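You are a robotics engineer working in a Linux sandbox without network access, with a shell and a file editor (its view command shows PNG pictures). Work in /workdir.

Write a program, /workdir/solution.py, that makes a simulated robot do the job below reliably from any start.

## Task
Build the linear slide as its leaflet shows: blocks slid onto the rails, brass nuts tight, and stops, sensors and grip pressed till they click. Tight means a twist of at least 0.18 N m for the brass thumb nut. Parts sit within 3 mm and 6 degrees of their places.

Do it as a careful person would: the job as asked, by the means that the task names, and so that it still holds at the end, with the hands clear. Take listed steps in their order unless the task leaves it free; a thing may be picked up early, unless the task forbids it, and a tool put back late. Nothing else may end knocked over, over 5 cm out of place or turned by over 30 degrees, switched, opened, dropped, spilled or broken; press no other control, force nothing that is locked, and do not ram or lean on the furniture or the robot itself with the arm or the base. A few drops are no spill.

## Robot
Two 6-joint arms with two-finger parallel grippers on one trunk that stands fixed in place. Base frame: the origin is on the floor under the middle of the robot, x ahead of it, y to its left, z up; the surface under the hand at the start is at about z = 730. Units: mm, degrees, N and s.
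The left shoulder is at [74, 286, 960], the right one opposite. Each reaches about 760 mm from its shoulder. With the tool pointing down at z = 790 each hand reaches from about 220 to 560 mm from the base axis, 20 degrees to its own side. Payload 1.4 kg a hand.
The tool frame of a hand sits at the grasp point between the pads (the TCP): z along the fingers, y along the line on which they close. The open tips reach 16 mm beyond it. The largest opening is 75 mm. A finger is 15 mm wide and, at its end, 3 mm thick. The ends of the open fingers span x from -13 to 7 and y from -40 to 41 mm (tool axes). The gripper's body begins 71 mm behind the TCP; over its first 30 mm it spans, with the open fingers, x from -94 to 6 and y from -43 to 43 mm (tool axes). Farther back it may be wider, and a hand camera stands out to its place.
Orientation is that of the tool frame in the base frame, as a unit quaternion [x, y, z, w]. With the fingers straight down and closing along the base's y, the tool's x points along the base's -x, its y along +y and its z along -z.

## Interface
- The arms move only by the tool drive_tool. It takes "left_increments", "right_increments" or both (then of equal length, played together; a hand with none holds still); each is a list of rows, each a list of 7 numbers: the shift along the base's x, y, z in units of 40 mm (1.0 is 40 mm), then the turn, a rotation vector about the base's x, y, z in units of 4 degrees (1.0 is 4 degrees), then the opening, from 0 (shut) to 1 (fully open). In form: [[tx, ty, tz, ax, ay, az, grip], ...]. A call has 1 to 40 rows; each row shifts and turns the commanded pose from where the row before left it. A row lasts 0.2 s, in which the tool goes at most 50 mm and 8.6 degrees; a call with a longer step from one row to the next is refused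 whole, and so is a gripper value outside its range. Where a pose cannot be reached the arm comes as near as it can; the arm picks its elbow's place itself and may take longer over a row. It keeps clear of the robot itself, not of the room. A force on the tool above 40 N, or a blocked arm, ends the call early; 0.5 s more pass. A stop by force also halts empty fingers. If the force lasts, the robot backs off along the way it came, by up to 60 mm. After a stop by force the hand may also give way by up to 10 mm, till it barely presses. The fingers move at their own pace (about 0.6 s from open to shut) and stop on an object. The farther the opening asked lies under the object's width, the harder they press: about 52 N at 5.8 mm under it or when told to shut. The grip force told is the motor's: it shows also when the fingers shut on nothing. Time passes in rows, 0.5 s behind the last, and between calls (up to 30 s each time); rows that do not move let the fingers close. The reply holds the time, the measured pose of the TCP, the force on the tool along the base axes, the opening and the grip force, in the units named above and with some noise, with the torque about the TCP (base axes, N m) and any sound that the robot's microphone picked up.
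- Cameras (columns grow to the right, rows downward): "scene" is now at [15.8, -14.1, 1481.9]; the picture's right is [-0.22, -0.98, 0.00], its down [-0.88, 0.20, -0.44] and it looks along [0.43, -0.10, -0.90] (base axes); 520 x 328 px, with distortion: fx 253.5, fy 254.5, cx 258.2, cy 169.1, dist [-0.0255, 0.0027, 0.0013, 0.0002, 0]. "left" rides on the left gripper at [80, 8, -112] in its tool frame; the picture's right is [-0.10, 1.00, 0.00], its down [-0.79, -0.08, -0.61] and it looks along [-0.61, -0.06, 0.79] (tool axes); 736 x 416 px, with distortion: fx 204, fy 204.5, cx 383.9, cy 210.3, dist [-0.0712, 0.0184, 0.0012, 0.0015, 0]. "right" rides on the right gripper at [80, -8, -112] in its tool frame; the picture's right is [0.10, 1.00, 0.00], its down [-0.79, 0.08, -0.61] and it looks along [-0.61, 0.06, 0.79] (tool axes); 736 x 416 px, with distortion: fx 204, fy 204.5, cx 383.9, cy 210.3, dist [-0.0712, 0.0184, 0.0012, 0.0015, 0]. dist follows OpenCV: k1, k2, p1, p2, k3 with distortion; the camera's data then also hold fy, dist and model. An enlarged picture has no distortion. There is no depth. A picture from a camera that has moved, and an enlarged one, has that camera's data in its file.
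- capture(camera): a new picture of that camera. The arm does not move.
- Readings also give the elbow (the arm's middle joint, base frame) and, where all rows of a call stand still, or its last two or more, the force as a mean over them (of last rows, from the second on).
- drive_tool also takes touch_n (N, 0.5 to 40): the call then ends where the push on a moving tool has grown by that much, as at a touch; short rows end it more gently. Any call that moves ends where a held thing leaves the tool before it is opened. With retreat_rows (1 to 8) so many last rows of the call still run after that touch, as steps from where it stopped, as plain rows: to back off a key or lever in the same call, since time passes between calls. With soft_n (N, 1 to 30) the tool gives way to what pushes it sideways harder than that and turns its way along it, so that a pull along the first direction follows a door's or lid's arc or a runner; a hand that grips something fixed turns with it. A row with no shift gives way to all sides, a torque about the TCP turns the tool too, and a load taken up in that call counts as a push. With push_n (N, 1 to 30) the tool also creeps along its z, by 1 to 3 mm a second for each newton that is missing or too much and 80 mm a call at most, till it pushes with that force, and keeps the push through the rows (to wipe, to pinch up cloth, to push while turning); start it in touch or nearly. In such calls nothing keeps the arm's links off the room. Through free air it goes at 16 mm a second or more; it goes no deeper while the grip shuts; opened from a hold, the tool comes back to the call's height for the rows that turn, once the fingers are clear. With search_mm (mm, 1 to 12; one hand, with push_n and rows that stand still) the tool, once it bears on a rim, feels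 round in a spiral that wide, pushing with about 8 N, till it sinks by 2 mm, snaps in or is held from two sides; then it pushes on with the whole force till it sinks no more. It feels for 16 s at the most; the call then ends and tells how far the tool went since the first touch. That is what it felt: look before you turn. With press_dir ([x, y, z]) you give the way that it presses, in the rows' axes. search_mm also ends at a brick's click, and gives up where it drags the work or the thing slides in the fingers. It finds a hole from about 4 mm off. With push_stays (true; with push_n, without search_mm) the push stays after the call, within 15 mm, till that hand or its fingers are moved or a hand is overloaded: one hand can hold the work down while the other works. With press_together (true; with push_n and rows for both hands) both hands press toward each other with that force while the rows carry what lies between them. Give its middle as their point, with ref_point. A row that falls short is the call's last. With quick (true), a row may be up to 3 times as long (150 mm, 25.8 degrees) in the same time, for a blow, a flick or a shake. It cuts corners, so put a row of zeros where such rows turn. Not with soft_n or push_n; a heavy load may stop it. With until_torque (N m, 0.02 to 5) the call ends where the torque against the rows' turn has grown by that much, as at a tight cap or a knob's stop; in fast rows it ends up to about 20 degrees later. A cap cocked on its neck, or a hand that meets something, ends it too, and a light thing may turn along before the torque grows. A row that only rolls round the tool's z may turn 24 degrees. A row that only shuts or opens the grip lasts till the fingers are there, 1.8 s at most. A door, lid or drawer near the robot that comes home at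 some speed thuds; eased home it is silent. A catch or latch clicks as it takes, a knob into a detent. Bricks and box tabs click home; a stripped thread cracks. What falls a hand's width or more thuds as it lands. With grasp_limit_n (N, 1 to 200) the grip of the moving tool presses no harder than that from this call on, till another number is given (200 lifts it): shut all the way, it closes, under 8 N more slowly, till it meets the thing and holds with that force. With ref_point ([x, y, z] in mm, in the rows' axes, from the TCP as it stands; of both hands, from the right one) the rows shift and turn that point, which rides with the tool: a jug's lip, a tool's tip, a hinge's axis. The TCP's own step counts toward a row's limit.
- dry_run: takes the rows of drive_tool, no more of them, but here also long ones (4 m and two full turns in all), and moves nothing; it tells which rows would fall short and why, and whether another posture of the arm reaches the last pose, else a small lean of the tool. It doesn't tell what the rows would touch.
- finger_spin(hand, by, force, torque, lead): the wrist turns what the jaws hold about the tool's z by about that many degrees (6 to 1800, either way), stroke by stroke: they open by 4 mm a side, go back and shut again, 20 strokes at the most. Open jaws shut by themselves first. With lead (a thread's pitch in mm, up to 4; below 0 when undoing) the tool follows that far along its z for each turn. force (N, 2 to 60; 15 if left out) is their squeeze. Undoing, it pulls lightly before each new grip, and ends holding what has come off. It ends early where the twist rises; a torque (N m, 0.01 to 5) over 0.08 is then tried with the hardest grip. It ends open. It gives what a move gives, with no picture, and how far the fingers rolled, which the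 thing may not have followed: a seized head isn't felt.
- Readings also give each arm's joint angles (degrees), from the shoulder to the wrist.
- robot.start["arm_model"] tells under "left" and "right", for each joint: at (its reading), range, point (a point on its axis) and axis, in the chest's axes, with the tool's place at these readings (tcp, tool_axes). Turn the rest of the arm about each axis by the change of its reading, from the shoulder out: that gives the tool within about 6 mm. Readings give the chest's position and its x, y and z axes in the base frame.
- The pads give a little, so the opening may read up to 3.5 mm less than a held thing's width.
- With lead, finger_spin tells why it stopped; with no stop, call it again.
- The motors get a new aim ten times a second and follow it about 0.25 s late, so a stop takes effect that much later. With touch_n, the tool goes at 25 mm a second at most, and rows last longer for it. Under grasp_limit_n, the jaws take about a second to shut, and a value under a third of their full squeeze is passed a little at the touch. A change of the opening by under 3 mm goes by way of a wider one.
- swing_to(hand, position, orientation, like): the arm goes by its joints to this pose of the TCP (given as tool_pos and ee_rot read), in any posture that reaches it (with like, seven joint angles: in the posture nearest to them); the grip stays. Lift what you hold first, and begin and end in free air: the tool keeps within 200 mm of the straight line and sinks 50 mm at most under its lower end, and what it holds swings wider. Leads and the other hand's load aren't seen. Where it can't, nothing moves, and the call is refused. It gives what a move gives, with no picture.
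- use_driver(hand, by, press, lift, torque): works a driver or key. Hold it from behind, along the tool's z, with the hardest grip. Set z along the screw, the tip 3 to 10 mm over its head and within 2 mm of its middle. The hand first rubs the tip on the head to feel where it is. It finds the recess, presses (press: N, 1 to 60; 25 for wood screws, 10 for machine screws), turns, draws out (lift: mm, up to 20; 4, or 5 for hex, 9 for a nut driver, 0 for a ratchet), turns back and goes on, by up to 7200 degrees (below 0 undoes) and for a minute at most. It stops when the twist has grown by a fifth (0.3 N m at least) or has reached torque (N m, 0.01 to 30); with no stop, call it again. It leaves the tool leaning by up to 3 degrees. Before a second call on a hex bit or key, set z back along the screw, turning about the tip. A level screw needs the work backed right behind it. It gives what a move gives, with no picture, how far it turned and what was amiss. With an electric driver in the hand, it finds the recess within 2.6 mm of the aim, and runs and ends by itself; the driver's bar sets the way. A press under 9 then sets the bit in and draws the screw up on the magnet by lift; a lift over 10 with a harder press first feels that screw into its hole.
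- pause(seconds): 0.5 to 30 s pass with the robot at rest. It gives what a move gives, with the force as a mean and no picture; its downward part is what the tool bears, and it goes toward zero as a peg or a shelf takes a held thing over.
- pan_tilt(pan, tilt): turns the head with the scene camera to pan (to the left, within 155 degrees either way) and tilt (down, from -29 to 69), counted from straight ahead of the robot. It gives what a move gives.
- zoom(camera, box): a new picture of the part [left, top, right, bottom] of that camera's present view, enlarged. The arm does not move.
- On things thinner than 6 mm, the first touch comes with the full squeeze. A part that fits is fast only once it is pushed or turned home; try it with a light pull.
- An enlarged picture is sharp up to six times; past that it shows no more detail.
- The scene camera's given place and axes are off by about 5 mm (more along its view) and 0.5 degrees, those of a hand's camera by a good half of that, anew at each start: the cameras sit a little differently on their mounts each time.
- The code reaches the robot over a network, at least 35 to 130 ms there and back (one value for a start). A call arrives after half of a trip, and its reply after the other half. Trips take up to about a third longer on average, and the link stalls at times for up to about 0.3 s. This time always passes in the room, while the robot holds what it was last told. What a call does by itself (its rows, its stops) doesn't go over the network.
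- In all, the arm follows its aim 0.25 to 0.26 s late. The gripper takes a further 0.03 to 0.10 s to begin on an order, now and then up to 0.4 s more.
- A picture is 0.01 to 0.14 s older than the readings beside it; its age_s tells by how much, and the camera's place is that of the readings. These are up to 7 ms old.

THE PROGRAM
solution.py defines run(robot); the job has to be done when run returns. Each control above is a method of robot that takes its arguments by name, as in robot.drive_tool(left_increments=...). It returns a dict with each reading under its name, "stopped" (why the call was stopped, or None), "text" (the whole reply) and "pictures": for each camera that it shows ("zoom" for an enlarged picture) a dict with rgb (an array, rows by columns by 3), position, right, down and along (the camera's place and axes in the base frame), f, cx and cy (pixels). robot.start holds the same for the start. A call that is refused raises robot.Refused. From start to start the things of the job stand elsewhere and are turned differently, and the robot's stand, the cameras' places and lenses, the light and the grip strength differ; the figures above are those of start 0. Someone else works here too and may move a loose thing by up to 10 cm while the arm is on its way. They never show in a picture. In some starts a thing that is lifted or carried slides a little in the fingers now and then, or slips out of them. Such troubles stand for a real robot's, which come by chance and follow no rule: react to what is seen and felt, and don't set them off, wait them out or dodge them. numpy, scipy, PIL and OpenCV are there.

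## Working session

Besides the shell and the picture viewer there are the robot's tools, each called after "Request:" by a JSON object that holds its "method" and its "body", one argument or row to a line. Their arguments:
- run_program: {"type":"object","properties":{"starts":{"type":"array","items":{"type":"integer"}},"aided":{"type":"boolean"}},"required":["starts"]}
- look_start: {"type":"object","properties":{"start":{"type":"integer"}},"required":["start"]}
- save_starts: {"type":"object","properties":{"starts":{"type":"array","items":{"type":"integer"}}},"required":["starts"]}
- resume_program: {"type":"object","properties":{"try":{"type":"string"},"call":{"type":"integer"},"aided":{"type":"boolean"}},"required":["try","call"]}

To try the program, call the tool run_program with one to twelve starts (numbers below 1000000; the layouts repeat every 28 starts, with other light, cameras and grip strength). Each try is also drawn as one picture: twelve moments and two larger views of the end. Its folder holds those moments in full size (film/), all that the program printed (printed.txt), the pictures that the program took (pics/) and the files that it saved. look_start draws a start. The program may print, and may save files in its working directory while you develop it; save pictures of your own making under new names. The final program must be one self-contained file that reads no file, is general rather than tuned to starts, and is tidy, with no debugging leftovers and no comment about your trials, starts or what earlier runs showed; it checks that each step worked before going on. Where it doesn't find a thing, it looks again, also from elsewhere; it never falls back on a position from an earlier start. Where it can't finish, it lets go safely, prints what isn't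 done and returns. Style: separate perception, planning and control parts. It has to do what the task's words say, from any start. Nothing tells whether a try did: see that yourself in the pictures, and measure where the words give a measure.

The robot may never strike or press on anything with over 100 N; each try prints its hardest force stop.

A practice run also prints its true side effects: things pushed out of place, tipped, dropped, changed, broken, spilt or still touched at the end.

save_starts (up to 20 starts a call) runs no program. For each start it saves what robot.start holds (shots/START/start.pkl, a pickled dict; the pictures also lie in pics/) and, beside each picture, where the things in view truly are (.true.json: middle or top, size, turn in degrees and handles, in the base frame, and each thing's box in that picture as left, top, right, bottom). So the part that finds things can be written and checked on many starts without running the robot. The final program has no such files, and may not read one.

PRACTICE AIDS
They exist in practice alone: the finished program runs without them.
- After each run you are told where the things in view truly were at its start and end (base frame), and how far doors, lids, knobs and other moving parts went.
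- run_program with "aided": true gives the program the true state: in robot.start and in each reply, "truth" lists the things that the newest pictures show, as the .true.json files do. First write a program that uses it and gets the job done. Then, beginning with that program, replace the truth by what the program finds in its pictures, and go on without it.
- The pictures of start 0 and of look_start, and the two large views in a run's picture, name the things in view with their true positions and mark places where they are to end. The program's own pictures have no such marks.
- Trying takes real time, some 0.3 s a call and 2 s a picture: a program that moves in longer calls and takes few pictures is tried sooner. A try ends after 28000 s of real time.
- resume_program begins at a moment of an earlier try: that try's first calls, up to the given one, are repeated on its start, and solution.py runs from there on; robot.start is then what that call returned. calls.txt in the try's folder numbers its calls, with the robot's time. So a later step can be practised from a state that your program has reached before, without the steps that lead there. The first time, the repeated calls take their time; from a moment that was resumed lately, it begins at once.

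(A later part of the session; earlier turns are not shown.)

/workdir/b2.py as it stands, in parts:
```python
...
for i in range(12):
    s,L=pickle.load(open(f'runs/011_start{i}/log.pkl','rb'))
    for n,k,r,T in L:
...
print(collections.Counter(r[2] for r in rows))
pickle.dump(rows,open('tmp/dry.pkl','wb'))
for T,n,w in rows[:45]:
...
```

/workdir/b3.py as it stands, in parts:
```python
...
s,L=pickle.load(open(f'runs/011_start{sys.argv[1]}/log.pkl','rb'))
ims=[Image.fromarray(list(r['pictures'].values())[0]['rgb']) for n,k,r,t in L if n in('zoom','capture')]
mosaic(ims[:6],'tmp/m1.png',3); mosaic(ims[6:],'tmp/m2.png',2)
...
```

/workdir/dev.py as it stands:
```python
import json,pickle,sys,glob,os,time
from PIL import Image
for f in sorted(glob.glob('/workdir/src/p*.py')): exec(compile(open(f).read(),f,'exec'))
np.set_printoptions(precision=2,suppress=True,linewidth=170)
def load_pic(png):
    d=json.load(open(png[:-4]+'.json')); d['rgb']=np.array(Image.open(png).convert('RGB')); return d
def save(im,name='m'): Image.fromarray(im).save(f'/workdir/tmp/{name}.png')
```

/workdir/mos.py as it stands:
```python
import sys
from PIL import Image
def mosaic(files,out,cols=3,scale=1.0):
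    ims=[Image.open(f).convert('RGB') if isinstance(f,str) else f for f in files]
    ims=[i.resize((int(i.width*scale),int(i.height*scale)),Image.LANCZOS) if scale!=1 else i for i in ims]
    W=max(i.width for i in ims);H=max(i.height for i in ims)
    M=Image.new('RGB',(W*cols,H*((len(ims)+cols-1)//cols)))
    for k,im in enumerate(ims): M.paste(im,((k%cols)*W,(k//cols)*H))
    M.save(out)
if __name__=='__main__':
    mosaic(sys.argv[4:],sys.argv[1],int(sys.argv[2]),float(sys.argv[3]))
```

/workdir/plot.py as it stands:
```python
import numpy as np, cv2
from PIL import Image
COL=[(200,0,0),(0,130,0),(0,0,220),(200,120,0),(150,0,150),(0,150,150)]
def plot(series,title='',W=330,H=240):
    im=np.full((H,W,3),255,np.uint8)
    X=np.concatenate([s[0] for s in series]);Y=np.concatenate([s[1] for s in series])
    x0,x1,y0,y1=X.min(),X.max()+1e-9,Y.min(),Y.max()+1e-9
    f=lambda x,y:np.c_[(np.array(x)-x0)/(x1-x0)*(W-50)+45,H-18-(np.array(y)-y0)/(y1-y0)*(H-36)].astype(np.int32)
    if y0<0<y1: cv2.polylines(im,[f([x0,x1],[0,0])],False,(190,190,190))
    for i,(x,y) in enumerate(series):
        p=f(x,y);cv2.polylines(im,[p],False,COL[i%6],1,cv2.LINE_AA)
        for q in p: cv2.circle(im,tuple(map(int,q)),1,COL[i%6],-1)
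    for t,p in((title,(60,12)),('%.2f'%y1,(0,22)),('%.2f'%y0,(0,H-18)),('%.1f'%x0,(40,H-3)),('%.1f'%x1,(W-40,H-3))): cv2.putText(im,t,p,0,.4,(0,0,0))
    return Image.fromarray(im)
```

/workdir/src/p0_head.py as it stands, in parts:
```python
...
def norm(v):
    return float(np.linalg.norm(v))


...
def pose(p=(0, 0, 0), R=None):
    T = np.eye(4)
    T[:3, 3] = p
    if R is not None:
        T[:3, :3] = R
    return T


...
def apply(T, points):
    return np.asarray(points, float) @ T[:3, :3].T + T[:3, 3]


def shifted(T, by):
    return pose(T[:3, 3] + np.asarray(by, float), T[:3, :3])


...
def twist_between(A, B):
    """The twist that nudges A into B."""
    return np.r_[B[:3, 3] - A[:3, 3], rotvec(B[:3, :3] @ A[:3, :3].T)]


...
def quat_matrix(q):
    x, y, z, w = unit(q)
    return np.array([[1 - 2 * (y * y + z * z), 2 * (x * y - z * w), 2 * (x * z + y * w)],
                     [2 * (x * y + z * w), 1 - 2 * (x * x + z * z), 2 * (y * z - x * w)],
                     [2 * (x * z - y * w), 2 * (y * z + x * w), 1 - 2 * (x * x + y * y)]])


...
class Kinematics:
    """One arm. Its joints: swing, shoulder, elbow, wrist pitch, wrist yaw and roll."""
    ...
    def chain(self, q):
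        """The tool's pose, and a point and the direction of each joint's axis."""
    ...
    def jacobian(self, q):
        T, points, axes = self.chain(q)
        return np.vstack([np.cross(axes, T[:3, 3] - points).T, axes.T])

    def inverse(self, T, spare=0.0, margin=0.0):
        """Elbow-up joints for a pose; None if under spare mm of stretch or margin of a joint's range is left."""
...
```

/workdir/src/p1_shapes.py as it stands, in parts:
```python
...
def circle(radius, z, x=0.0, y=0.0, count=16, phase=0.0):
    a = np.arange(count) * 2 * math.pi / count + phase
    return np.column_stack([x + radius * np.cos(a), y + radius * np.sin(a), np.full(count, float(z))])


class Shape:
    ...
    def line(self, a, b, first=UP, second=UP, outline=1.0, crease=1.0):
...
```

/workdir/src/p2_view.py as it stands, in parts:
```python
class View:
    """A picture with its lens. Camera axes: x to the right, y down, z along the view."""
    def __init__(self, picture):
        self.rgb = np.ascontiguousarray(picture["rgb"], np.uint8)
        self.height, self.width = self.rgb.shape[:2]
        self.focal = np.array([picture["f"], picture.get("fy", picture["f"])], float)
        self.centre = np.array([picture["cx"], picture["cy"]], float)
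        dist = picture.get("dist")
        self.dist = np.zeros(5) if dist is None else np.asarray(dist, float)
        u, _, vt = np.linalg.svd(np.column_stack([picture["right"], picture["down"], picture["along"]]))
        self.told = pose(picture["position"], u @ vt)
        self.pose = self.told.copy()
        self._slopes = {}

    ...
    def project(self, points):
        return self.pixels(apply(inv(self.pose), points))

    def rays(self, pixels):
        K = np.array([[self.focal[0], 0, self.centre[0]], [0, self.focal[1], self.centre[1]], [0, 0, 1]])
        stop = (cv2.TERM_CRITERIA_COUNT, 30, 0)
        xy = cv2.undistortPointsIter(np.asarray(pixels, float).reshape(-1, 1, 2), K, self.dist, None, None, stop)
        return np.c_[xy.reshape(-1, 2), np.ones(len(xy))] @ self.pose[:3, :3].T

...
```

View /workdir/tmp/m.png

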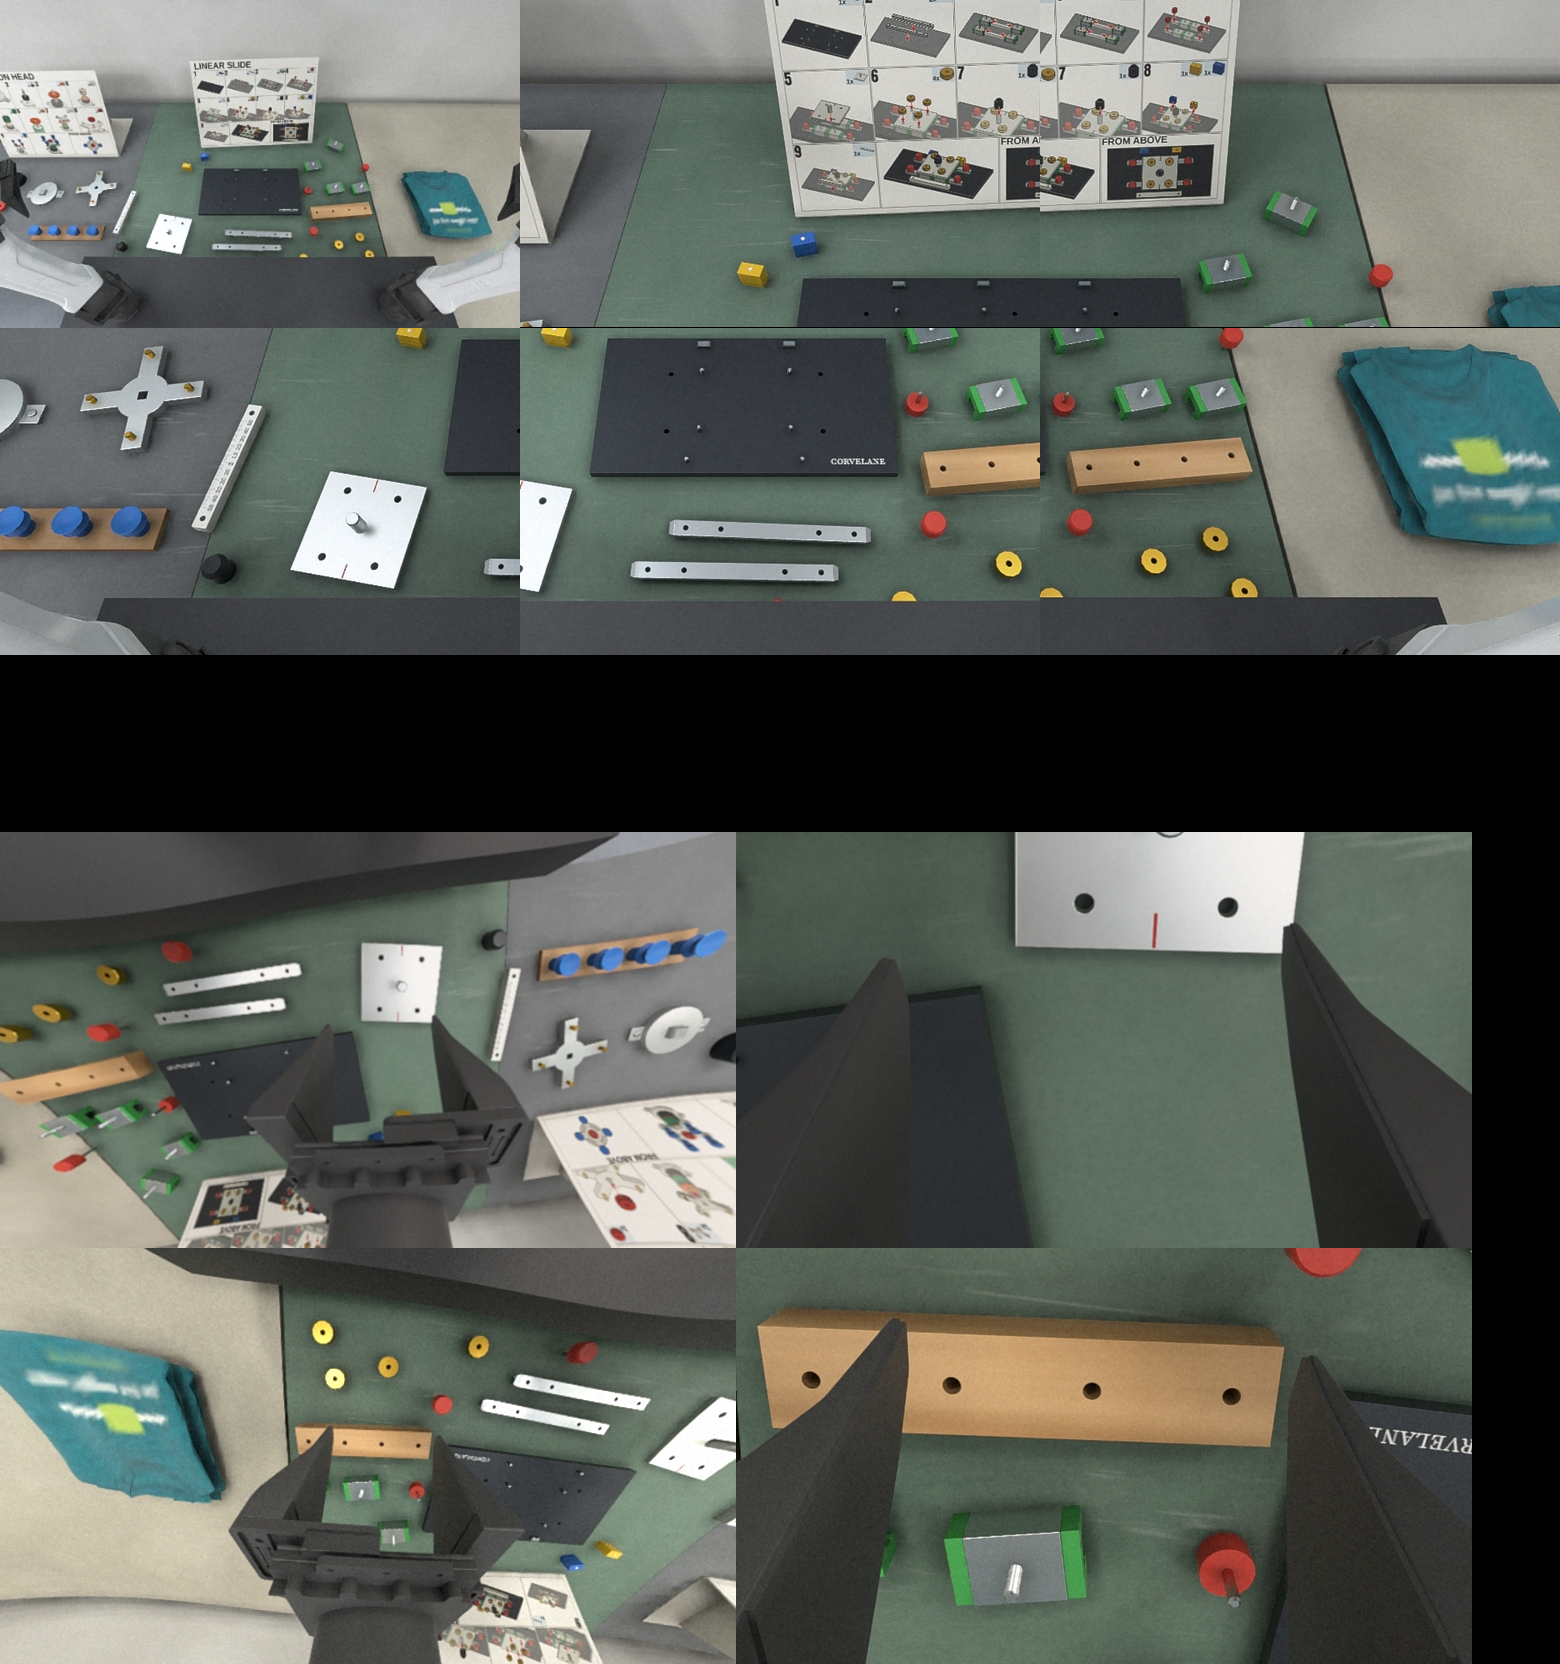

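```bash
cd /workdir; export OMP_NUM_THREADS=1; cat > b4.py <<'E'
from dev import *
from scipy.optimize import least_squares
rows=[r for r in pickle.load(open('tmp/dry.pkl','rb')) if "body" in r[2] and r[1]>1]
Ts=np.array([shifted(T,[-5*(n-1.5),0,0]) for T,n,w in rows])
def d(p,X,Z):
    a,b=p[...,0]-X,p[...,2]-Z
    return np.hypot(np.maximum(a,0),np.maximum(b,0))+np.minimum(np.maximum(a,b),0)
def P(l): return np.einsum('nij,kj->nki',Ts[:,:3,:3],np.array(l,float))+Ts[:,None,:3,3]
from plot import plot
from mos import mosaic
im=np.full((500,1500,3),255,np.uint8)
for k,l in enumerate(([80,-8,-112],[0,0,0],[-20,0,-50],[-44,0,-90],[-44,0,-166])):
    for p in P([l])[:,0]: cv2.circle(im,(int(k*300+p[0]-40),int(1150-p[2])),2,(255,0,0),-1)
    for x in(100,150,200,250): cv2.line(im,(k*300+x-40,0),(k*300+x-40,500),(190,190,190)); cv2.putText(im,str(x),(k*300+x-40,12),0,.35,(0,0,0))
for z in range(700,1100,50): cv2.line(im,(0,1150-z),(1500,1150-z),(190,190,190)); cv2.putText(im,str(z),(0,1150-z),0,.35,(0,0,0))
save(im)
for i in range(12):
    s,L=pickle.load(open(f'runs/011_start{i}/log.pkl','rb')); print(s['chest position'],np.round(s['pictures']['scene']['position']),s['arm_model']['right']['joints'][0] if 'joints' in s['arm_model']['right'] else '')
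E
python b4.py
```

```text
[0.1, 0.0, 960.0] [  16.  -14. 1482.] 
[-0.1, 0.0, 960.0] [  18.   -2. 1483.] 
[-0.1, 0.1, 960.1] [  20.   -6. 1484.] 
[0.0, -0.2, 960.1] [  23.   14. 1489.] 
[-0.1, -0.0, 960.0] [  16.   10. 1482.] 
[-0.1, 0.0, 960.1] [  17.   -3. 1482.] 
[0.1, 0.0, 960.0] [  23.    1. 1487.] 
[0.1, -0.3, 960.0] [  18.   -3. 1482.] 
[-0.1, 0.1, 959.9] [  16.  -15. 1482.] 
[0.1, -0.1, 960.1] [  19.   -4. 1483.] 
[-0.0, 0.1, 960.1] [  17.   14. 1483.] 
[0.0, -0.1, 960.0] [  16.   21. 1483.] 
```

View /workdir/tmp/m.png

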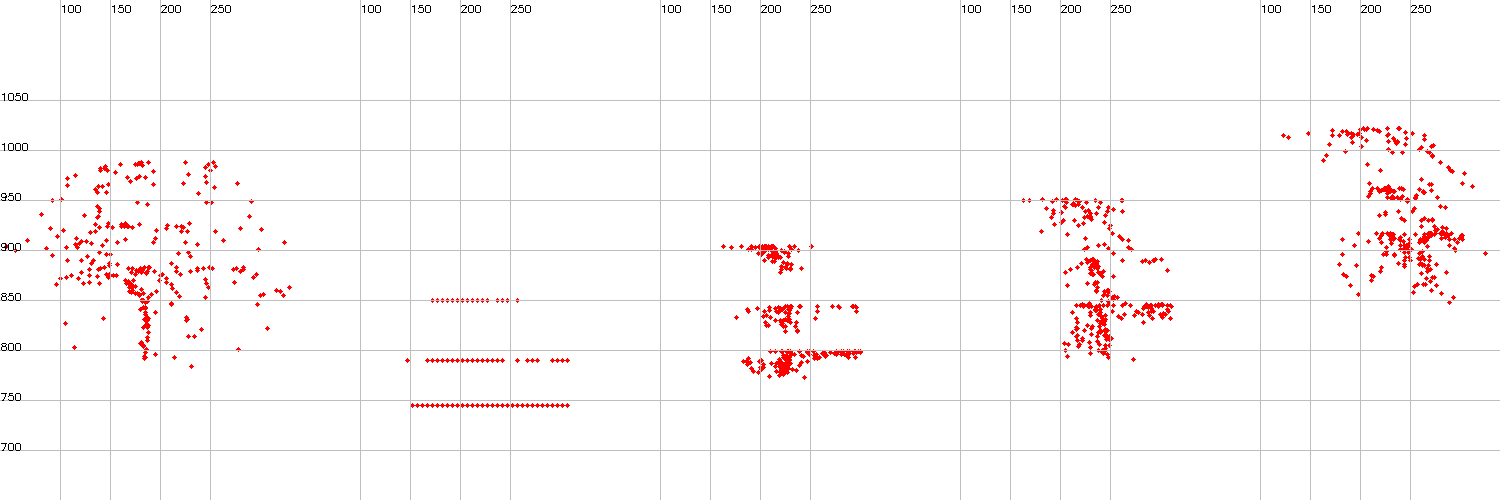

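```bash
cd /workdir; export OMP_NUM_THREADS=1; cat > b4.py <<'E'
from dev import *
from scipy.optimize import least_squares
rows=[r for r in pickle.load(open('tmp/dry.pkl','rb')) if "body" in r[2] and r[1]>1]
Ts=np.array([shifted(T,[-5*(n-1.5),0,0]) for T,n,w in rows])
def P(l): return np.einsum('nij,kj->nki',Ts[:,:3,:3],np.array(l,float))+Ts[:,None,:3,3]
def d(p,X,Y,Z,Z0,R,ZB):
    a=np.stack([p[...,0]-X,abs(p[...,1])-Y,np.maximum(p[...,2]-Z,Z0-p[...,2])],-1)
    b=np.stack([np.hypot(p[...,0]-60,p[...,1]+300)-R,p[...,2]-ZB],-1)
    return np.minimum(*[np.linalg.norm(np.maximum(a,0),axis=-1)+np.minimum(a.max(-1),0) for a in(a,b)])
def f(x,all=False):
    Y,Z,Z0,R,ZB,rc,fx,fy,fz,gx,gy,gz,ty,rb=x; D=lambda l:d(P(l),150,Y,Z,Z0,R,ZB).min(1)
    fing=np.vstack([np.linspace([fx,s*fy,fz],[0,s*ty,16],8) for s in(-1,1)]+[np.linspace([gx,s*gy,gz],[fx,s*fy,fz],8) for s in(-1,1)])
    c=np.c_[D([[80,-8,-112]])-rc,D(fing)-15,D(np.linspace([-44,0,-80],[-44,0,-200],8))-rb]
    return c if all else c.min(1)
rng=np.random.default_rng(0);best=[]
for k in range(25):
    x0=np.array([420,850,800,45,1000,35,-15,60,-60,-90,60,-65,41,45])+rng.normal(0,8,14)
    o=least_squares(f,x0,loss='cauchy',f_scale=3,max_nfev=60);best.append((o.cost,o.x))
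for c,x in sorted(best,key=lambda b:b[0])[:4]: print(round(c),x.round(),np.percentile(f(x),[0,2,10,50,90,98,100]),np.bincount(f(x,1).argmin(1)))
E
python b4.py
cat > b5.py <<'E'
from dev import *
from scipy.optimize import least_squares
s,L=pickle.load(open('runs/010_start0/log.pkl','rb'))
V=[];S=[]
for n,k,r,t in L:
    if 'left_tool_pos' in r: last=r
    if n=='zoom':
        v=View(r['pictures']['zoom']);T=pose(last['right_tool_pos'],quat_matrix(last['right_ee_rot']));v.pose=inv(T)@v.told;v.w=last['right_gripper_width']
        (V if t=='own' else S).append(v)
print([v.w for v in V],V[0].pose)
off=[(0,0),(736,0),(0,416),(736,416)]
pts={'tipL':(-1,[(172,74),(987,80),(306,501),(1106,507)]),'tipR':(1,[(565,106),(1229,100),(438,512),(1113,507)]),
'notchL':(-1,[(49,347),(907,351),(259,772),(1096,779)]),'notchR':(1,[(695,384),(1319,377),(499,791),(1139,784)]),
'kinkL':(-1,[(104,154),(932,160),(267,579),(1074,585)]),'kinkR':(1,[(629,187),(1280,181),(479,592),(1151,591)]),'baseL':(-1,[None,(760,315),(110,745),(934,765)]),'baseR':(1,[None,None,(661,797),(1301,793)])}
for k,(sg,px) in pts.items():
    f=lambda p:np.concatenate([v.project(p+[0,sg*v.w/2,0])-(np.array(x)-o) for v,x,o in zip(V,px,off) if x])
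    o=least_squares(f,np.zeros(3));print(k,o.x,abs(o.fun).max().round(1))
def onplane(v,px,y):
    r=v.rays(px);e=v.pose[:3,3];return e+r*((y-e[1])/r[:,1:2])
print('far edge L',onplane(V[0],[(179,76),(183,100),(182,130),(175,200),(167,270),(158,340),(148,410)],-37.5))
print('near edge L',onplane(V[0],[(176,78),(150,140),(100,245),(55,340)],-37.5))
print('far edge R',onplane(V[0],[(557,108),(547,145),(545,170),(545,250),(548,340),(549,410)],37.5))
print('side',S[0].pose[:3,3],onplane(S[0],[(214,360),(211,331),(225,362),(240,292),(280,245),(320,195),(345,150),(362,100),(370,50),(372,0),(320,352),(420,342),(520,323)],0))
print('side outer',onplane(S[0],[(470,290),(462,245),(430,130)],-25),onplane(S[0],[(470,290),(462,245),(430,130)],25))
E
python b5.py
```

```text
748 [438. 840. 795.  49. 998.  35.   3.  61. -57. -98.  59. -42.  42.  46.] [-18.55  -7.97  -3.58   0.35   3.91   8.06  16.3 ] [ 92 190   5]
749 [ 438.  840.  794.   49. 1084.   35.    3.   61.  -55.  -90.   62.  -59.   42.   45.] [-18.79  -8.06  -3.52   0.27   3.89  11.15  17.93] [ 93 190   4]
749 [ 438.  840.  794.   49. 1034.   35.    3.   61.  -55.  -90.   62.  -59.   42.   45.] [-18.8   -8.06  -3.52   0.27   3.89  11.16  17.94] [ 93 190   4]
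749 [ 438.  840.  794.   49. 1005.   35.    3.   61.  -55.  -90.   62.  -59.   42.   45.] [-18.79  -8.06  -3.52   0.27   3.89  11.16  17.95] [ 92 191   4]
[75.0, 45.0, 22.9, 0.0] [[   0.1    -0.79   -0.61   80.96]
 [   1.      0.08    0.06   -8.4 ]
 [   0.     -0.61    0.79 -111.97]
 [   0.      0.      0.      1.  ]]
tipL [ 5.71 -0.64 19.11] 2.9
tipR [ 5.37  1.47 20.  ] 1.4
notchL [  5.47  -2.43 -48.48] 5.0
notchR [  5.99   3.75 -48.95] 2.8
kinkL [ 6.49 -5.94 -9.11] 2.5
kinkR [ 4.82  7.26 -5.43] 4.0
baseL [  2.18 -22.95 -42.9 ] 13.2
baseR [ 11.15  21.85 -53.24] 1.9
far edge L [[  2.99 -37.5   23.2 ]
 [ -4.01 -37.5   25.74]
 [ -9.71 -37.5   23.23]
 [-20.12 -37.5   12.95]
 [-29.55 -37.5    2.12]
 [-37.88 -37.5   -9.04]
 [-45.   -37.5  -20.27]]
near edge L [[  4.09 -37.5   20.42]
 [  4.84 -37.5   -2.29]
 [  7.78 -37.5  -32.49]
 [  9.53 -37.5  -51.11]]
far edge R [[  4.59  37.5   20.53]
 [ -4.    37.5   20.09]
 [ -8.1   37.5   16.99]
 [-18.28  37.5    3.76]
 [-27.68  37.5  -11.57]
 [-35.11  37.5  -22.16]]
side [ 325.6   484.25 -106.7 ] [[  60.89    0.      3.19]
 [  48.31   -0.      3.  ]
 [  62.7     0.     -0.84]
 [  34.24   -0.     -9.93]
 [  17.65    0.    -27.57]
 [  -0.42    0.    -45.53]
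 [ -18.16    0.    -57.81]
 [ -39.61    0.    -67.74]
 [ -62.9     0.    -74.59]
 [ -87.91   -0.    -79.41]
 [  66.77   -0.    -35.84]
 [  71.01   -0.    -70.57]
 [  71.6     0.   -104.05]]
side outer [[ 40.7  -25.   -89.87]
 [ 20.82 -25.   -90.75]
 [-34.95 -25.   -88.93]] [[ 68.67  25.   -91.53]
 [ 50.75  25.   -92.32]
 [  0.45  25.   -90.68]]
```

```bash
cd /workdir; export OMP_NUM_THREADS=1; cat >> b5.py <<'E'
print('side',onplane(S[0],np.array([(214,360),(211,331),(225,362),(240,292),(280,245),(320,195),(345,150),(362,100),(370,50),(372,0),(320,352),(420,342),(520,323)])/1.4,0))
print('side outer',onplane(S[0],np.array([(470,290),(462,245),(430,130),(405,20)])/1.4,24))
print('body',onplane(S[0],np.array([(545,338),(585,300),(490,60),(455,0)])/1.4,42))
print('wide',onplane(S[1],(np.array([(902,305),(965,165),(990,160),(1030,300),(1010,215),(1025,262),(1085,200),(1095,240),(1170,215),(1065,110),(1100,65),(1165,110),(1090,365),(1140,360),(1120,387),(1108,340),(1078,240)])-[728,0])/1.4,0))
E
python b5.py | tail -38; python - <<'E'
import pickle
s,L=pickle.load(open('/workdir/runs/011_start0/log.pkl','rb'))
print([ (k,v) for k,v in L[0][2].items() if k not in('pictures','truth')])
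E
```

```text
side [[   9.24    0.     22.72]
 [  -0.76    0.     22.75]
 [  10.79    0.     19.58]
 [ -11.57    0.     13.03]
 [ -24.24   -0.     -0.23]
 [ -38.04    0.    -13.68]
 [ -51.63    0.    -22.74]
 [ -68.08    0.    -29.84]
 [ -85.85    0.    -34.48]
 [-104.79    0.    -37.48]
 [  15.02    0.     -7.64]
 [  19.44   -0.    -35.04]
 [  20.91    0.    -61.68]]
side outer [[ 22.59  24.   -53.28]
 [  8.16  24.   -53.34]
 [-31.75  24.   -50.48]
 [-72.52  24.   -49.06]]
body [[ 53.17  42.   -70.61]
 [ 45.21  42.   -81.42]
 [-35.07  42.   -71.01]
 [-58.71  42.   -65.23]]
wide [[   2.21    0.     22.14]
 [-118.93    0.    -43.12]
 [-116.01    0.    -63.43]
 [  24.59    0.    -71.59]
 [ -55.09    0.    -70.  ]
 [  -8.66   -0.    -73.63]
 [ -49.7     0.   -124.13]
 [ -12.26   -0.   -123.39]
 [ -17.06    0.   -173.75]
 [-143.87    0.   -127.81]
 [-180.02    0.   -162.11]
 [-112.06    0.   -193.95]
 [  84.55    0.   -100.14]
 [  87.94    0.   -129.98]
 [ 103.99    0.   -114.38]
 [  69.03    0.   -114.67]
 [ -15.99    0.   -112.49]]
[('stopped', None), ('text', "time: 3.9\nleft_tool_pos: [198.5, 547.5, 999.5]\nleft_ee_rot: [-0.264, 0.965, 0.008, -0.001]\nleft_contact_force: [-1.0, -4.0, -1.7]\nleft_ft_torque: [0.06, -0.02, 0.05]\nleft_gripper_width: 75.0\nleft_grip_force: 0.0\nleft_joint angles: [-56.5, 10.7, 0.0, 88.4, 80.4, 90.8, -25.8]\nleft_elbow: [98.0, 357.0, 1218.8]\nright_tool_pos: [199.5, -547.9, 999.3]\nright_ee_rot: [0.264, 0.964, -0.008, 0.003]\nright_contact_force: [-1.4, 2.0, -1.2]\nright_ft_torque: [-0.06, -0.01, -0.02]\nright_gripper_width: 75.0\nright_grip_force: 0.0\nright_joint angles: [-56.5, 10.5, 0.0, 88.6, 80.0, 90.4, -25.9]\nright_elbow: [98.1, -356.9, 1220.2]\nleft joints allow a turn about the tool's z of: [90.0, -150.0]\nright joints allow a turn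 about the tool's z of: [150.0, -90.0]\nchest position: [0.1, 0.0, 960.0]\nchest axes: [[1.0, 0.0, 0.0], [0.0, 1.0, 0.0], [0.0, 0.0, 1.0]]\nhead pan, tilt: [-12.8, 64.0]"), ('time', 3.9), ('left_tool_pos', [198.5, 547.5, 999.5]), ('left_ee_rot', [-0.264, 0.965, 0.008, -0.001]), ('left_contact_force', [-1.0, -4.0, -1.7]), ('left_ft_torque', [0.06, -0.02, 0.05]), ('left_gripper_width', 75.0), ('left_grip_force', 0.0), ('left_joint angles', [-56.5, 10.7, 0.0, 88.4, 80.4, 90.8, -25.8]), ('left_elbow', [98.0, 357.0, 1218.8]), ('right_tool_pos', [199.5, -547.9, 999.3]), ('right_ee_rot', [0.264, 0.964, -0.008, 0.003]), ('right_contact_force', [-1.4, 2.0, -1.2]), ('right_ft_torque', [-0.06, -0.01, -0.02]), ('right_gripper_width', 75.0), ('right_grip_force', 0.0), ('right_joint angles', [-56.5, 10.5, 0.0, 88.6, 80.0, 90.4, -25.9]), ('right_elbow', [98.1, -356.9, 1220.2]), ("left joints allow a turn about the tool's z of", [90.0, -150.0]), ("right joints allow a turn about the tool's z of", [150.0, -90.0]), ('chest position', [0.1, 0.0, 960.0]), ('chest axes', [[1.0, 0.0, 0.0], [0.0, 1.0, 0.0], [0.0, 0.0, 1.0]]), ('head pan, tilt', [-12.8, 64.0])]
```

```bash
cd /workdir; export OMP_NUM_THREADS=1; cat a6.py a5.py; timeout 200 python a6.py | cut -c1-220 | head -40
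```

```text
from a5 import *
import dev
groups,close=pickle.load(open('tmp/groups.pkl','rb'))
def regrab(fn,d,G,slack,reach=40):
    z=G[0][-1]; b=Body(fn(d),G[1]); best=None
    for r in (0.1,reach/3,reach):
        b.pose=G[1]; sh=best_shift(z,[b],G[2],r)
        c=z.on_level([[368,208]],G[1][2,3]+12)[0]; c2=z.on_level([[368,208]+sh],G[1][2,3]+12)[0]
        b.pose=shifted(G[1],c2-c)
        f=align(G[0],[b],G[2],b.pose,slack,(14,8,4,2,2))
        if best is None or f.support>best[0]: best=(f.support,f.motion@b.pose)
    G[1]=best[1]
    if len(G)>4: G[4]=G[1]
    return round(best[0],2)
d=dict(t=12,hr=2.95,hx=86,y=36,pr=2.5,pr2=1.5,ph=12.5,pc=2,px=50,sh=11,sx=62,sy=73,tx=50,ty=73,tl=16,tw=8,th=8,tc=2,ti=1.5)
d={k:v+.013 for k,v in d.items()}
print([regrab(bed,d,G,[5,5,5,.05,.05,.05],15) for G in groups])
d=fit_dims(bed,d,groups,(4,3,2,2,1.5,1.5,1,1))
ims=[Image.fromarray(overlay(G[0][-1],[Body(bed(d),G[1])],G[2],2)[216:616,536:1036]) for G in groups[-4:]]
for k,ch in(('block',dict(r=2.5)),('stop',{}),('wood',dict(l=192,p=52))):
    fn,d=D[k];d={k:v+.013 for k,v in {**d,**ch}.items()};G=close[k]
    print([regrab(fn,d,g,[5,5,3,.02,.02,.05]) for g in G])
    for g in G: g[3]=[3,3,3,.01,.01,.02]
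    d=fit_dims(fn,d,G,(5,4,3,2,2,1.5,1))
    ims+=[Image.fromarray(overlay(g[0][-1],[Body(fn(d),g[1])],g[2])[:,118:618]) for g in G[:1]]
mosaic(ims,'tmp/m.png',4,.8)
# scene: bed thickness, wood height, lying stop
V=[View(load_pic(f'runs/003_start0/pics/{i:03d}_zoom.png')) for i in range(13,21)]
s,L=pickle.load(open('runs/006_start0/log.pkl','rb'))
B=truth_bodies(s['truth'])[1:]
f=align(V,B,[],B[0].pose,[10,10,10,.02,.02,.02],(25,16,10,6,3,2),first=pose((-6,3,0)));print(f.support,f.spread)
for v in V: v.pose=inv(f.motion)@v.pose
P=flat_pose(405,-22,730,-math.pi/2)
fit_dims(bed,dict(D['bed'][1],t=12.01,ph=12.1,sh=11.1,pc=2.05,tl=16.1,tw=8.1,ty=73),[[V,P,[],[1,1,.05,.0003,.0003,.02],P]],(1.5,1,1,.5))
P=flat_pose(331,-312,730,-math.pi/2)
fit_dims(wood,dict(D['wood'][1],l=192.1,w=40.1,h=25.1),[[V,P,[],[4,4,.05,.0003,.0003,.02],P]],(4,3,2,1.5,1,1,.5))
for n,k,r,tag in L:
    if n=='zoom' and tag=='stopl':
        save(cv2.resize(r['pictures']['zoom']['rgb'][100:380,300:520],None,fx=3,fy=3,interpolation=cv2.INTER_CUBIC),'m2');break
from a4 import *
from scipy.spatial import cKDTree
def fit_dims(fn,d,groups,iters=(5,3,2,2,1.5),fixed=(),sig=3):
    """groups: [views, pose, others]"""
    keys=[k for k in d if k not in fixed]; d0=dict(d); d=dict(d)
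    for reach in iters:
        sh=fn(d); pert=[fn({**d,k:d[k]+0.02}) for k in keys]
        H=np.eye(len(keys))/sig**2; g=-np.array([d[k]-d0[k] for k in keys])/sig**2; keep=[]
        for G in groups:
            Js=[];Ks=[];rs=[];ws=[]
            for v in G[0]:
                P=G[1];p,t,w=edge_samples(v,[Body(sh,P)],G[2],2)
                if len(p)<5: continue
                px,n=image_edges(v,p,t); z=max(1,(v.focal[0]/204)**.7)
                off,q=match_edges(v,px,n,reach*z); sc=max(.6,reach*z*.35)
                b=q/(1+(off/sc)**2)**2; pk=(np.arange(len(p)),b.argmax(1))
                rate=np.column_stack([np.sum((v.project(p+.1*a)-px)*n,1)/.1 for a in P[:3,:3].T])
                loc=apply(inv(P),p); eye=apply(inv(P),v.pose[:3,3])
                e0=sh.seen_edges(eye)[:,:3]; i0=cKDTree(e0).query(loc)[1]; K=[]
                for s2 in pert:
                    e=s2.seen_edges(eye)[:,:3]; dist,i=cKDTree(e).query(loc)
                    K.append(np.sum((e[i]-loc)*rate,1)/.02*(dist<0.05))
                Js.append(np.hstack([rate,np.cross(loc,rate)]));Ks.append(np.array(K).T);rs.append(off[pk]);ws.append(w*b[pk]/sc**2*.3)
            if not Js: continue
            J,K,r,w=map(np.concatenate,(Js,Ks,rs,ws))
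            pr=np.diag(1/np.array(G[3] if len(G)>3 else [10,10,10,.05,.05,.05])**2)
            cur=twist_between(np.eye(4),inv(G[4])@G[1]) if len(G)>4 else np.zeros(6)
            A=np.linalg.inv((J.T*w)@J+pr); Bm=(J.T*w)@K; gj=(J.T*w)@r-pr@cur
            H+=(K.T*w)@K-Bm.T@A@Bm; g+=(K.T*w)@r-Bm.T@A@gj; keep.append((G,A,Bm,gj))
        x=np.linalg.solve(H,g)
        for k,dx in zip(keys,x): d[k]+=dx
        for G,A,Bm,gj in keep: G[1]=G[1]@nudged(np.eye(4),A@(gj-Bm@x))
    sd=np.sqrt(np.diag(np.linalg.inv(H)))
    print(fn.__name__,' '.join('%s=%.2f(%.2f)'%(k,d[k],s) for k,s in zip(keys,sd)))
    return d
if __name__=='__main__':
    D['bed'][1]['t']=15
    for k in D:
        for kk in D[k][1]: D[k][1][kk]+=0.037
    S['bed']=bed(D['bed'][1])
    groups=[];close={}
    for run in('005_start0','005_start8','006_start0'):
        s,L=pickle.load(open(f'runs/{run}/log.pkl','rb'))
        tr={(t['name'],tuple(t['centre'])):t for t in s['truth']}
        tr.update({(t['name'],tuple(t['centre'])):t for n,k,r,_ in L for t in r.get('truth') or []})
        B=truth_bodies(tr.values()); seen=[]
        if run[-1]=='0': B.append(Body(S['wood'],flat_pose(329,-312,730,math.pi/2))); B[-1].kind='wood'
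        for n,k,r,tag in L:
            if n=='drive_tool': last=r
            if n=='capture' and tag!='hand':
                h=k['camera'];v=View(r['pictures'][h]);T=pose(last[h+'_tool_pos'],quat_matrix(last[h+'_ee_rot']))
                if any(norm(v.told[:3,3]-p)<10 for p in seen) and not tag: continue
                seen.append(v.told[:3,3])
                f,Tt,hb=locate(v,T,last[h+'_gripper_width'],B)
                if tag:
                    f=align([v],B,hb,v.pose,[10,10,10,.05,.05,.05],(10,6,4,2,2)); v.pose=inv(f.motion)@v.pose
                if tag in(None,'pin','tab'): groups.append([[v],B[0].pose,hb+B[1:]])
            if n=='zoom' and tag!='hand':
                z=View(r['pictures']['zoom']); z.pose=v.pose@inv(v.told)@z.told
                if tag in(None,'pin','tab'): groups[-1][0].append(z)
                else:
                    kind={'blue':'sensor'}.get(tag,tag); c=[b for b in B if b.kind==kind]
                    if c:
                        b=min(c,key=lambda b:norm(z.project(b.pose[:3,3])-[368,208]) if kind!='rail' else -b.pose[0,3])
                        close.setdefault(kind,[]).append([[z],b.pose,hb,[1,1,.3,.003,.003,.02],b.pose])
    pickle.dump((groups,close),open('tmp/groups.pkl','wb'))
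    d=fit_dims(bed,D['bed'][1],groups)
    ims=[Image.fromarray(overlay(G[0][-1],[Body(bed(d),G[1])],G[2])[:,118:618]) for G in groups[-4::2]]
    for k,G in close.items():
        fn,d=D[k]; d=fit_dims(fn,d,G,(5,4,3,2,2,1.5,1))
        ims+=[Image.fromarray(overlay(g[0][-1],[Body(fn(d),g[1])],g[2])[:,118:618]) for g in G[:1]]
    mosaic(ims,'tmp/m.png',4)
[0.86, 0.78, 0.74, 0.45]
bed t=12.01(2.57) hr=2.92(0.06) hx=86.08(0.10) y=36.00(0.09) pr=2.40(0.06) pr2=1.53(0.06) ph=11.48(0.30) pc=1.88(0.36) px=50.01(0.10) sh=11.10(0.61) sx=62.14(0.26) sy=72.73(0.21) tx=50.07(0.14) ty=73.24(0.13) tl=15.19(0.
[0.88, 0.84, 0.76, 0.83]
block h=22.07(0.44) l=55.86(0.09) g=20.13(0.04) r=2.78(0.04) r2=1.96(0.12) H=42.01(0.58)
[0.64, 0.98]
stop r0=1.71(3.00) r=2.51(3.00) c0=1.51(3.00) z=22.68(0.39) c=2.78(0.27) r2=10.50(0.06)
[0.95, 0.95]
wood l=190.23(1.71) w=40.01(0.37) h=25.48(1.12) r=3.34(0.05) p=52.09(0.47)
0.7917161164173938 [0.07 0.05 0.13 0.   0.   0.  ]
bed t=12.54(0.16) hr=2.95(0.11) hx=86.09(0.15) y=36.02(0.11) pr=1.94(0.17) pr2=1.42(0.11) ph=11.54(0.38) pc=2.79(0.63) px=50.08(0.14) sh=10.83(1.41) sx=61.95(0.23) sy=72.92(0.57) tx=49.67(0.18) ty=73.30(0.37) tl=14.88(0.
wood l=190.24(0.20) w=39.90(0.12) h=25.43(0.37) r=3.38(0.09) p=52.06(0.11)
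```

```bash
cd /workdir; export OMP_NUM_THREADS=1; cat > b6.py <<'E'
from dev import *
out=pickle.load(open('tmp/cal.pkl','rb'))
for run,L in out.items():
  for h in HANDS:
    K=Kinematics(h);D=[];qp=None;sg=np.zeros(6)
    for hh,T,Tt,s,_ in L:
        if hh!=h: continue
        q=K.inverse(T)
        if q is None: continue
        if qp is not None: sg=np.where(abs(q-qp)>.005,np.sign(q-qp),sg)
        qp=q
        if s>.8: D.append((q,T,Tt,sg.copy()))
    if len(D)<8: continue
    def basis(q,T,sg,mode):
        J=K.jacobian(q);_,P,A=K.chain(q)
        hand=apply(T,[-44,0,-90]);ms=[(1.5,(P[1]+P[2])/2,1),(1.0,(P[2]+P[3])/2,2),(.85,(P[3]+P[4])/2,3),(.6,hand,5)]
        tau=np.array([sum(m*np.cross(c-P[j],[0,0,-9.8])@A[j] for m,c,k in ms if k>=j) for j in range(6)])/1000
        R=T[:3,:3];B=[J*2*DEG,np.eye(6)[:,:3]*[1,1,1],np.vstack([R*2,R*0]),np.vstack([R*0,R*.4*DEG]),np.r_[np.cross(UP,T[:3,3]-[405,0,0]),UP][:,None]*.3*DEG]
        if mode>=1: B.append((J*tau*[0,.15,.15,.5,.5,0])[:,1:5]*DEG)
        if mode>=2: B.append(J*sg*.3*DEG)
        return np.hstack(B)
    for mode in(0,1,2):
        w=np.tile([1,1,1]+[1/(.25*DEG)]*3,len(D))
        B=np.vstack([basis(q,T,sg,mode) for q,T,Tt,sg in D]);y=np.concatenate([twist_between(T,Tt) for q,T,Tt,sg in D])
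        x=np.linalg.solve((B.T*w**2)@B+np.eye(B.shape[1]),(B.T*w**2)@y);r=(y-B@x).reshape(-1,6)
        print(run,h,len(D),mode,'rms',np.sqrt((r**2).mean(0))/[1,1,1,DEG,DEG,DEG],'off',(x[:6]*2).round(1),'sag',x[16:20]*[.15,.15,.5,.5] if mode else '',x[20:]*.3)
E
python b6.py
```

```text
005_start0 left 10 0 rms [0.77 1.77 0.89 0.23 0.27 0.17] off [-0.1  1.1 -0.4  0.8  2.7  0.6] sag  []
005_start0 left 10 1 rms [0.77 1.74 0.86 0.21 0.26 0.17] off [-0.1  1.2 -0.2  0.9  2.7  0.6] sag [-0.01 -0.07  0.52 -0.09] []
005_start0 left 10 2 rms [0.43 0.81 0.7  0.17 0.24 0.16] off [-0.2  1.2 -0.4  0.8  2.7  0.7] sag [ 0.   -0.06  0.26 -0.03] [-0.23 -0.09  0.02 -0.11 -0.01 -0.07]
005_start0 right 35 0 rms [0.83 1.02 0.91 0.18 0.25 0.17] off [-1.1  1.6 -2.1  3.7  0.   2.8] sag  []
005_start0 right 35 1 rms [0.7  0.85 0.64 0.16 0.23 0.17] off [-1.1  2.8 -2.6  4.   0.1  2.8] sag [-0.11  0.01  1.82 -0.04] []
005_start0 right 35 2 rms [0.55 0.64 0.53 0.18 0.22 0.1 ] off [-1.   2.4 -2.6  4.   0.   2.6] sag [-0.07 -0.02  1.23 -0.02] [-0.19 -0.08 -0.01 -0.15 -0.05 -0.08]
005_start8 left 11 0 rms [0.82 1.19 0.74 0.18 0.09 0.21] off [-1.4 -0.7  2.  -4.2  1.2 -3.9] sag  []
005_start8 left 11 1 rms [0.8  1.07 0.56 0.14 0.12 0.21] off [-1.4 -1.9  1.9 -4.1  1.2 -3.9] sag [ 0.1   0.06  0.33 -0.06] []
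005_start8 left 11 2 rms [0.47 0.88 0.36 0.16 0.12 0.13] off [-1.5 -1.8  1.6 -4.1  1.2 -3.6] sag [0.09 0.1  0.24 0.03] [-0.14 -0.02  0.07  0.02  0.1  -0.06]
005_start8 right 25 0 rms [0.76 0.86 0.57 0.11 0.11 0.17] off [ 1.   0.3  0.6 -0.9 -3.1  1.1] sag  []
005_start8 right 25 1 rms [0.73 0.78 0.51 0.08 0.12 0.17] off [ 1.   0.7  0.3 -0.8 -3.   1.1] sag [-0.03  0.03  0.74 -0.06] []
005_start8 right 25 2 rms [0.52 0.51 0.29 0.09 0.14 0.09] off [ 1.  -0.   0.2 -0.8 -3.2  0.9] sag [ 0.05  0.02  0.29 -0.01] [-0.19 -0.11 -0.02 -0.09 -0.02 -0.04]
```

```bash
cd /workdir; export OMP_NUM_THREADS=1; rm -f tmp/m*.png; cat > b7.py <<'E'
from dev import *
from mos import mosaic
ims=[];tags=[]
for run in('006_start0',):
    s,L=pickle.load(open(f'runs/{run}/log.pkl','rb'))
    for n,k,r,t in L:
        if n=='zoom' and t not in('hand','wood','pin',None):
            ims.append(Image.fromarray(r['pictures']['zoom']['rgb'][:,118:618]));tags.append(t)
print(tags);mosaic(ims,'tmp/m.png',4,.8)
E
python b7.py
```

```text
['block', 'block', 'block', 'block', 'stop', 'stop', 'nut', 'nut', 'stopl', 'stopl', 'rail', 'rail', 'rail', 'tab', 'tab', 'table', 'table', 'bar', 'bar', 'blue', 'blue', 'grip', 'grip', 'yellow', 'yellow']
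```

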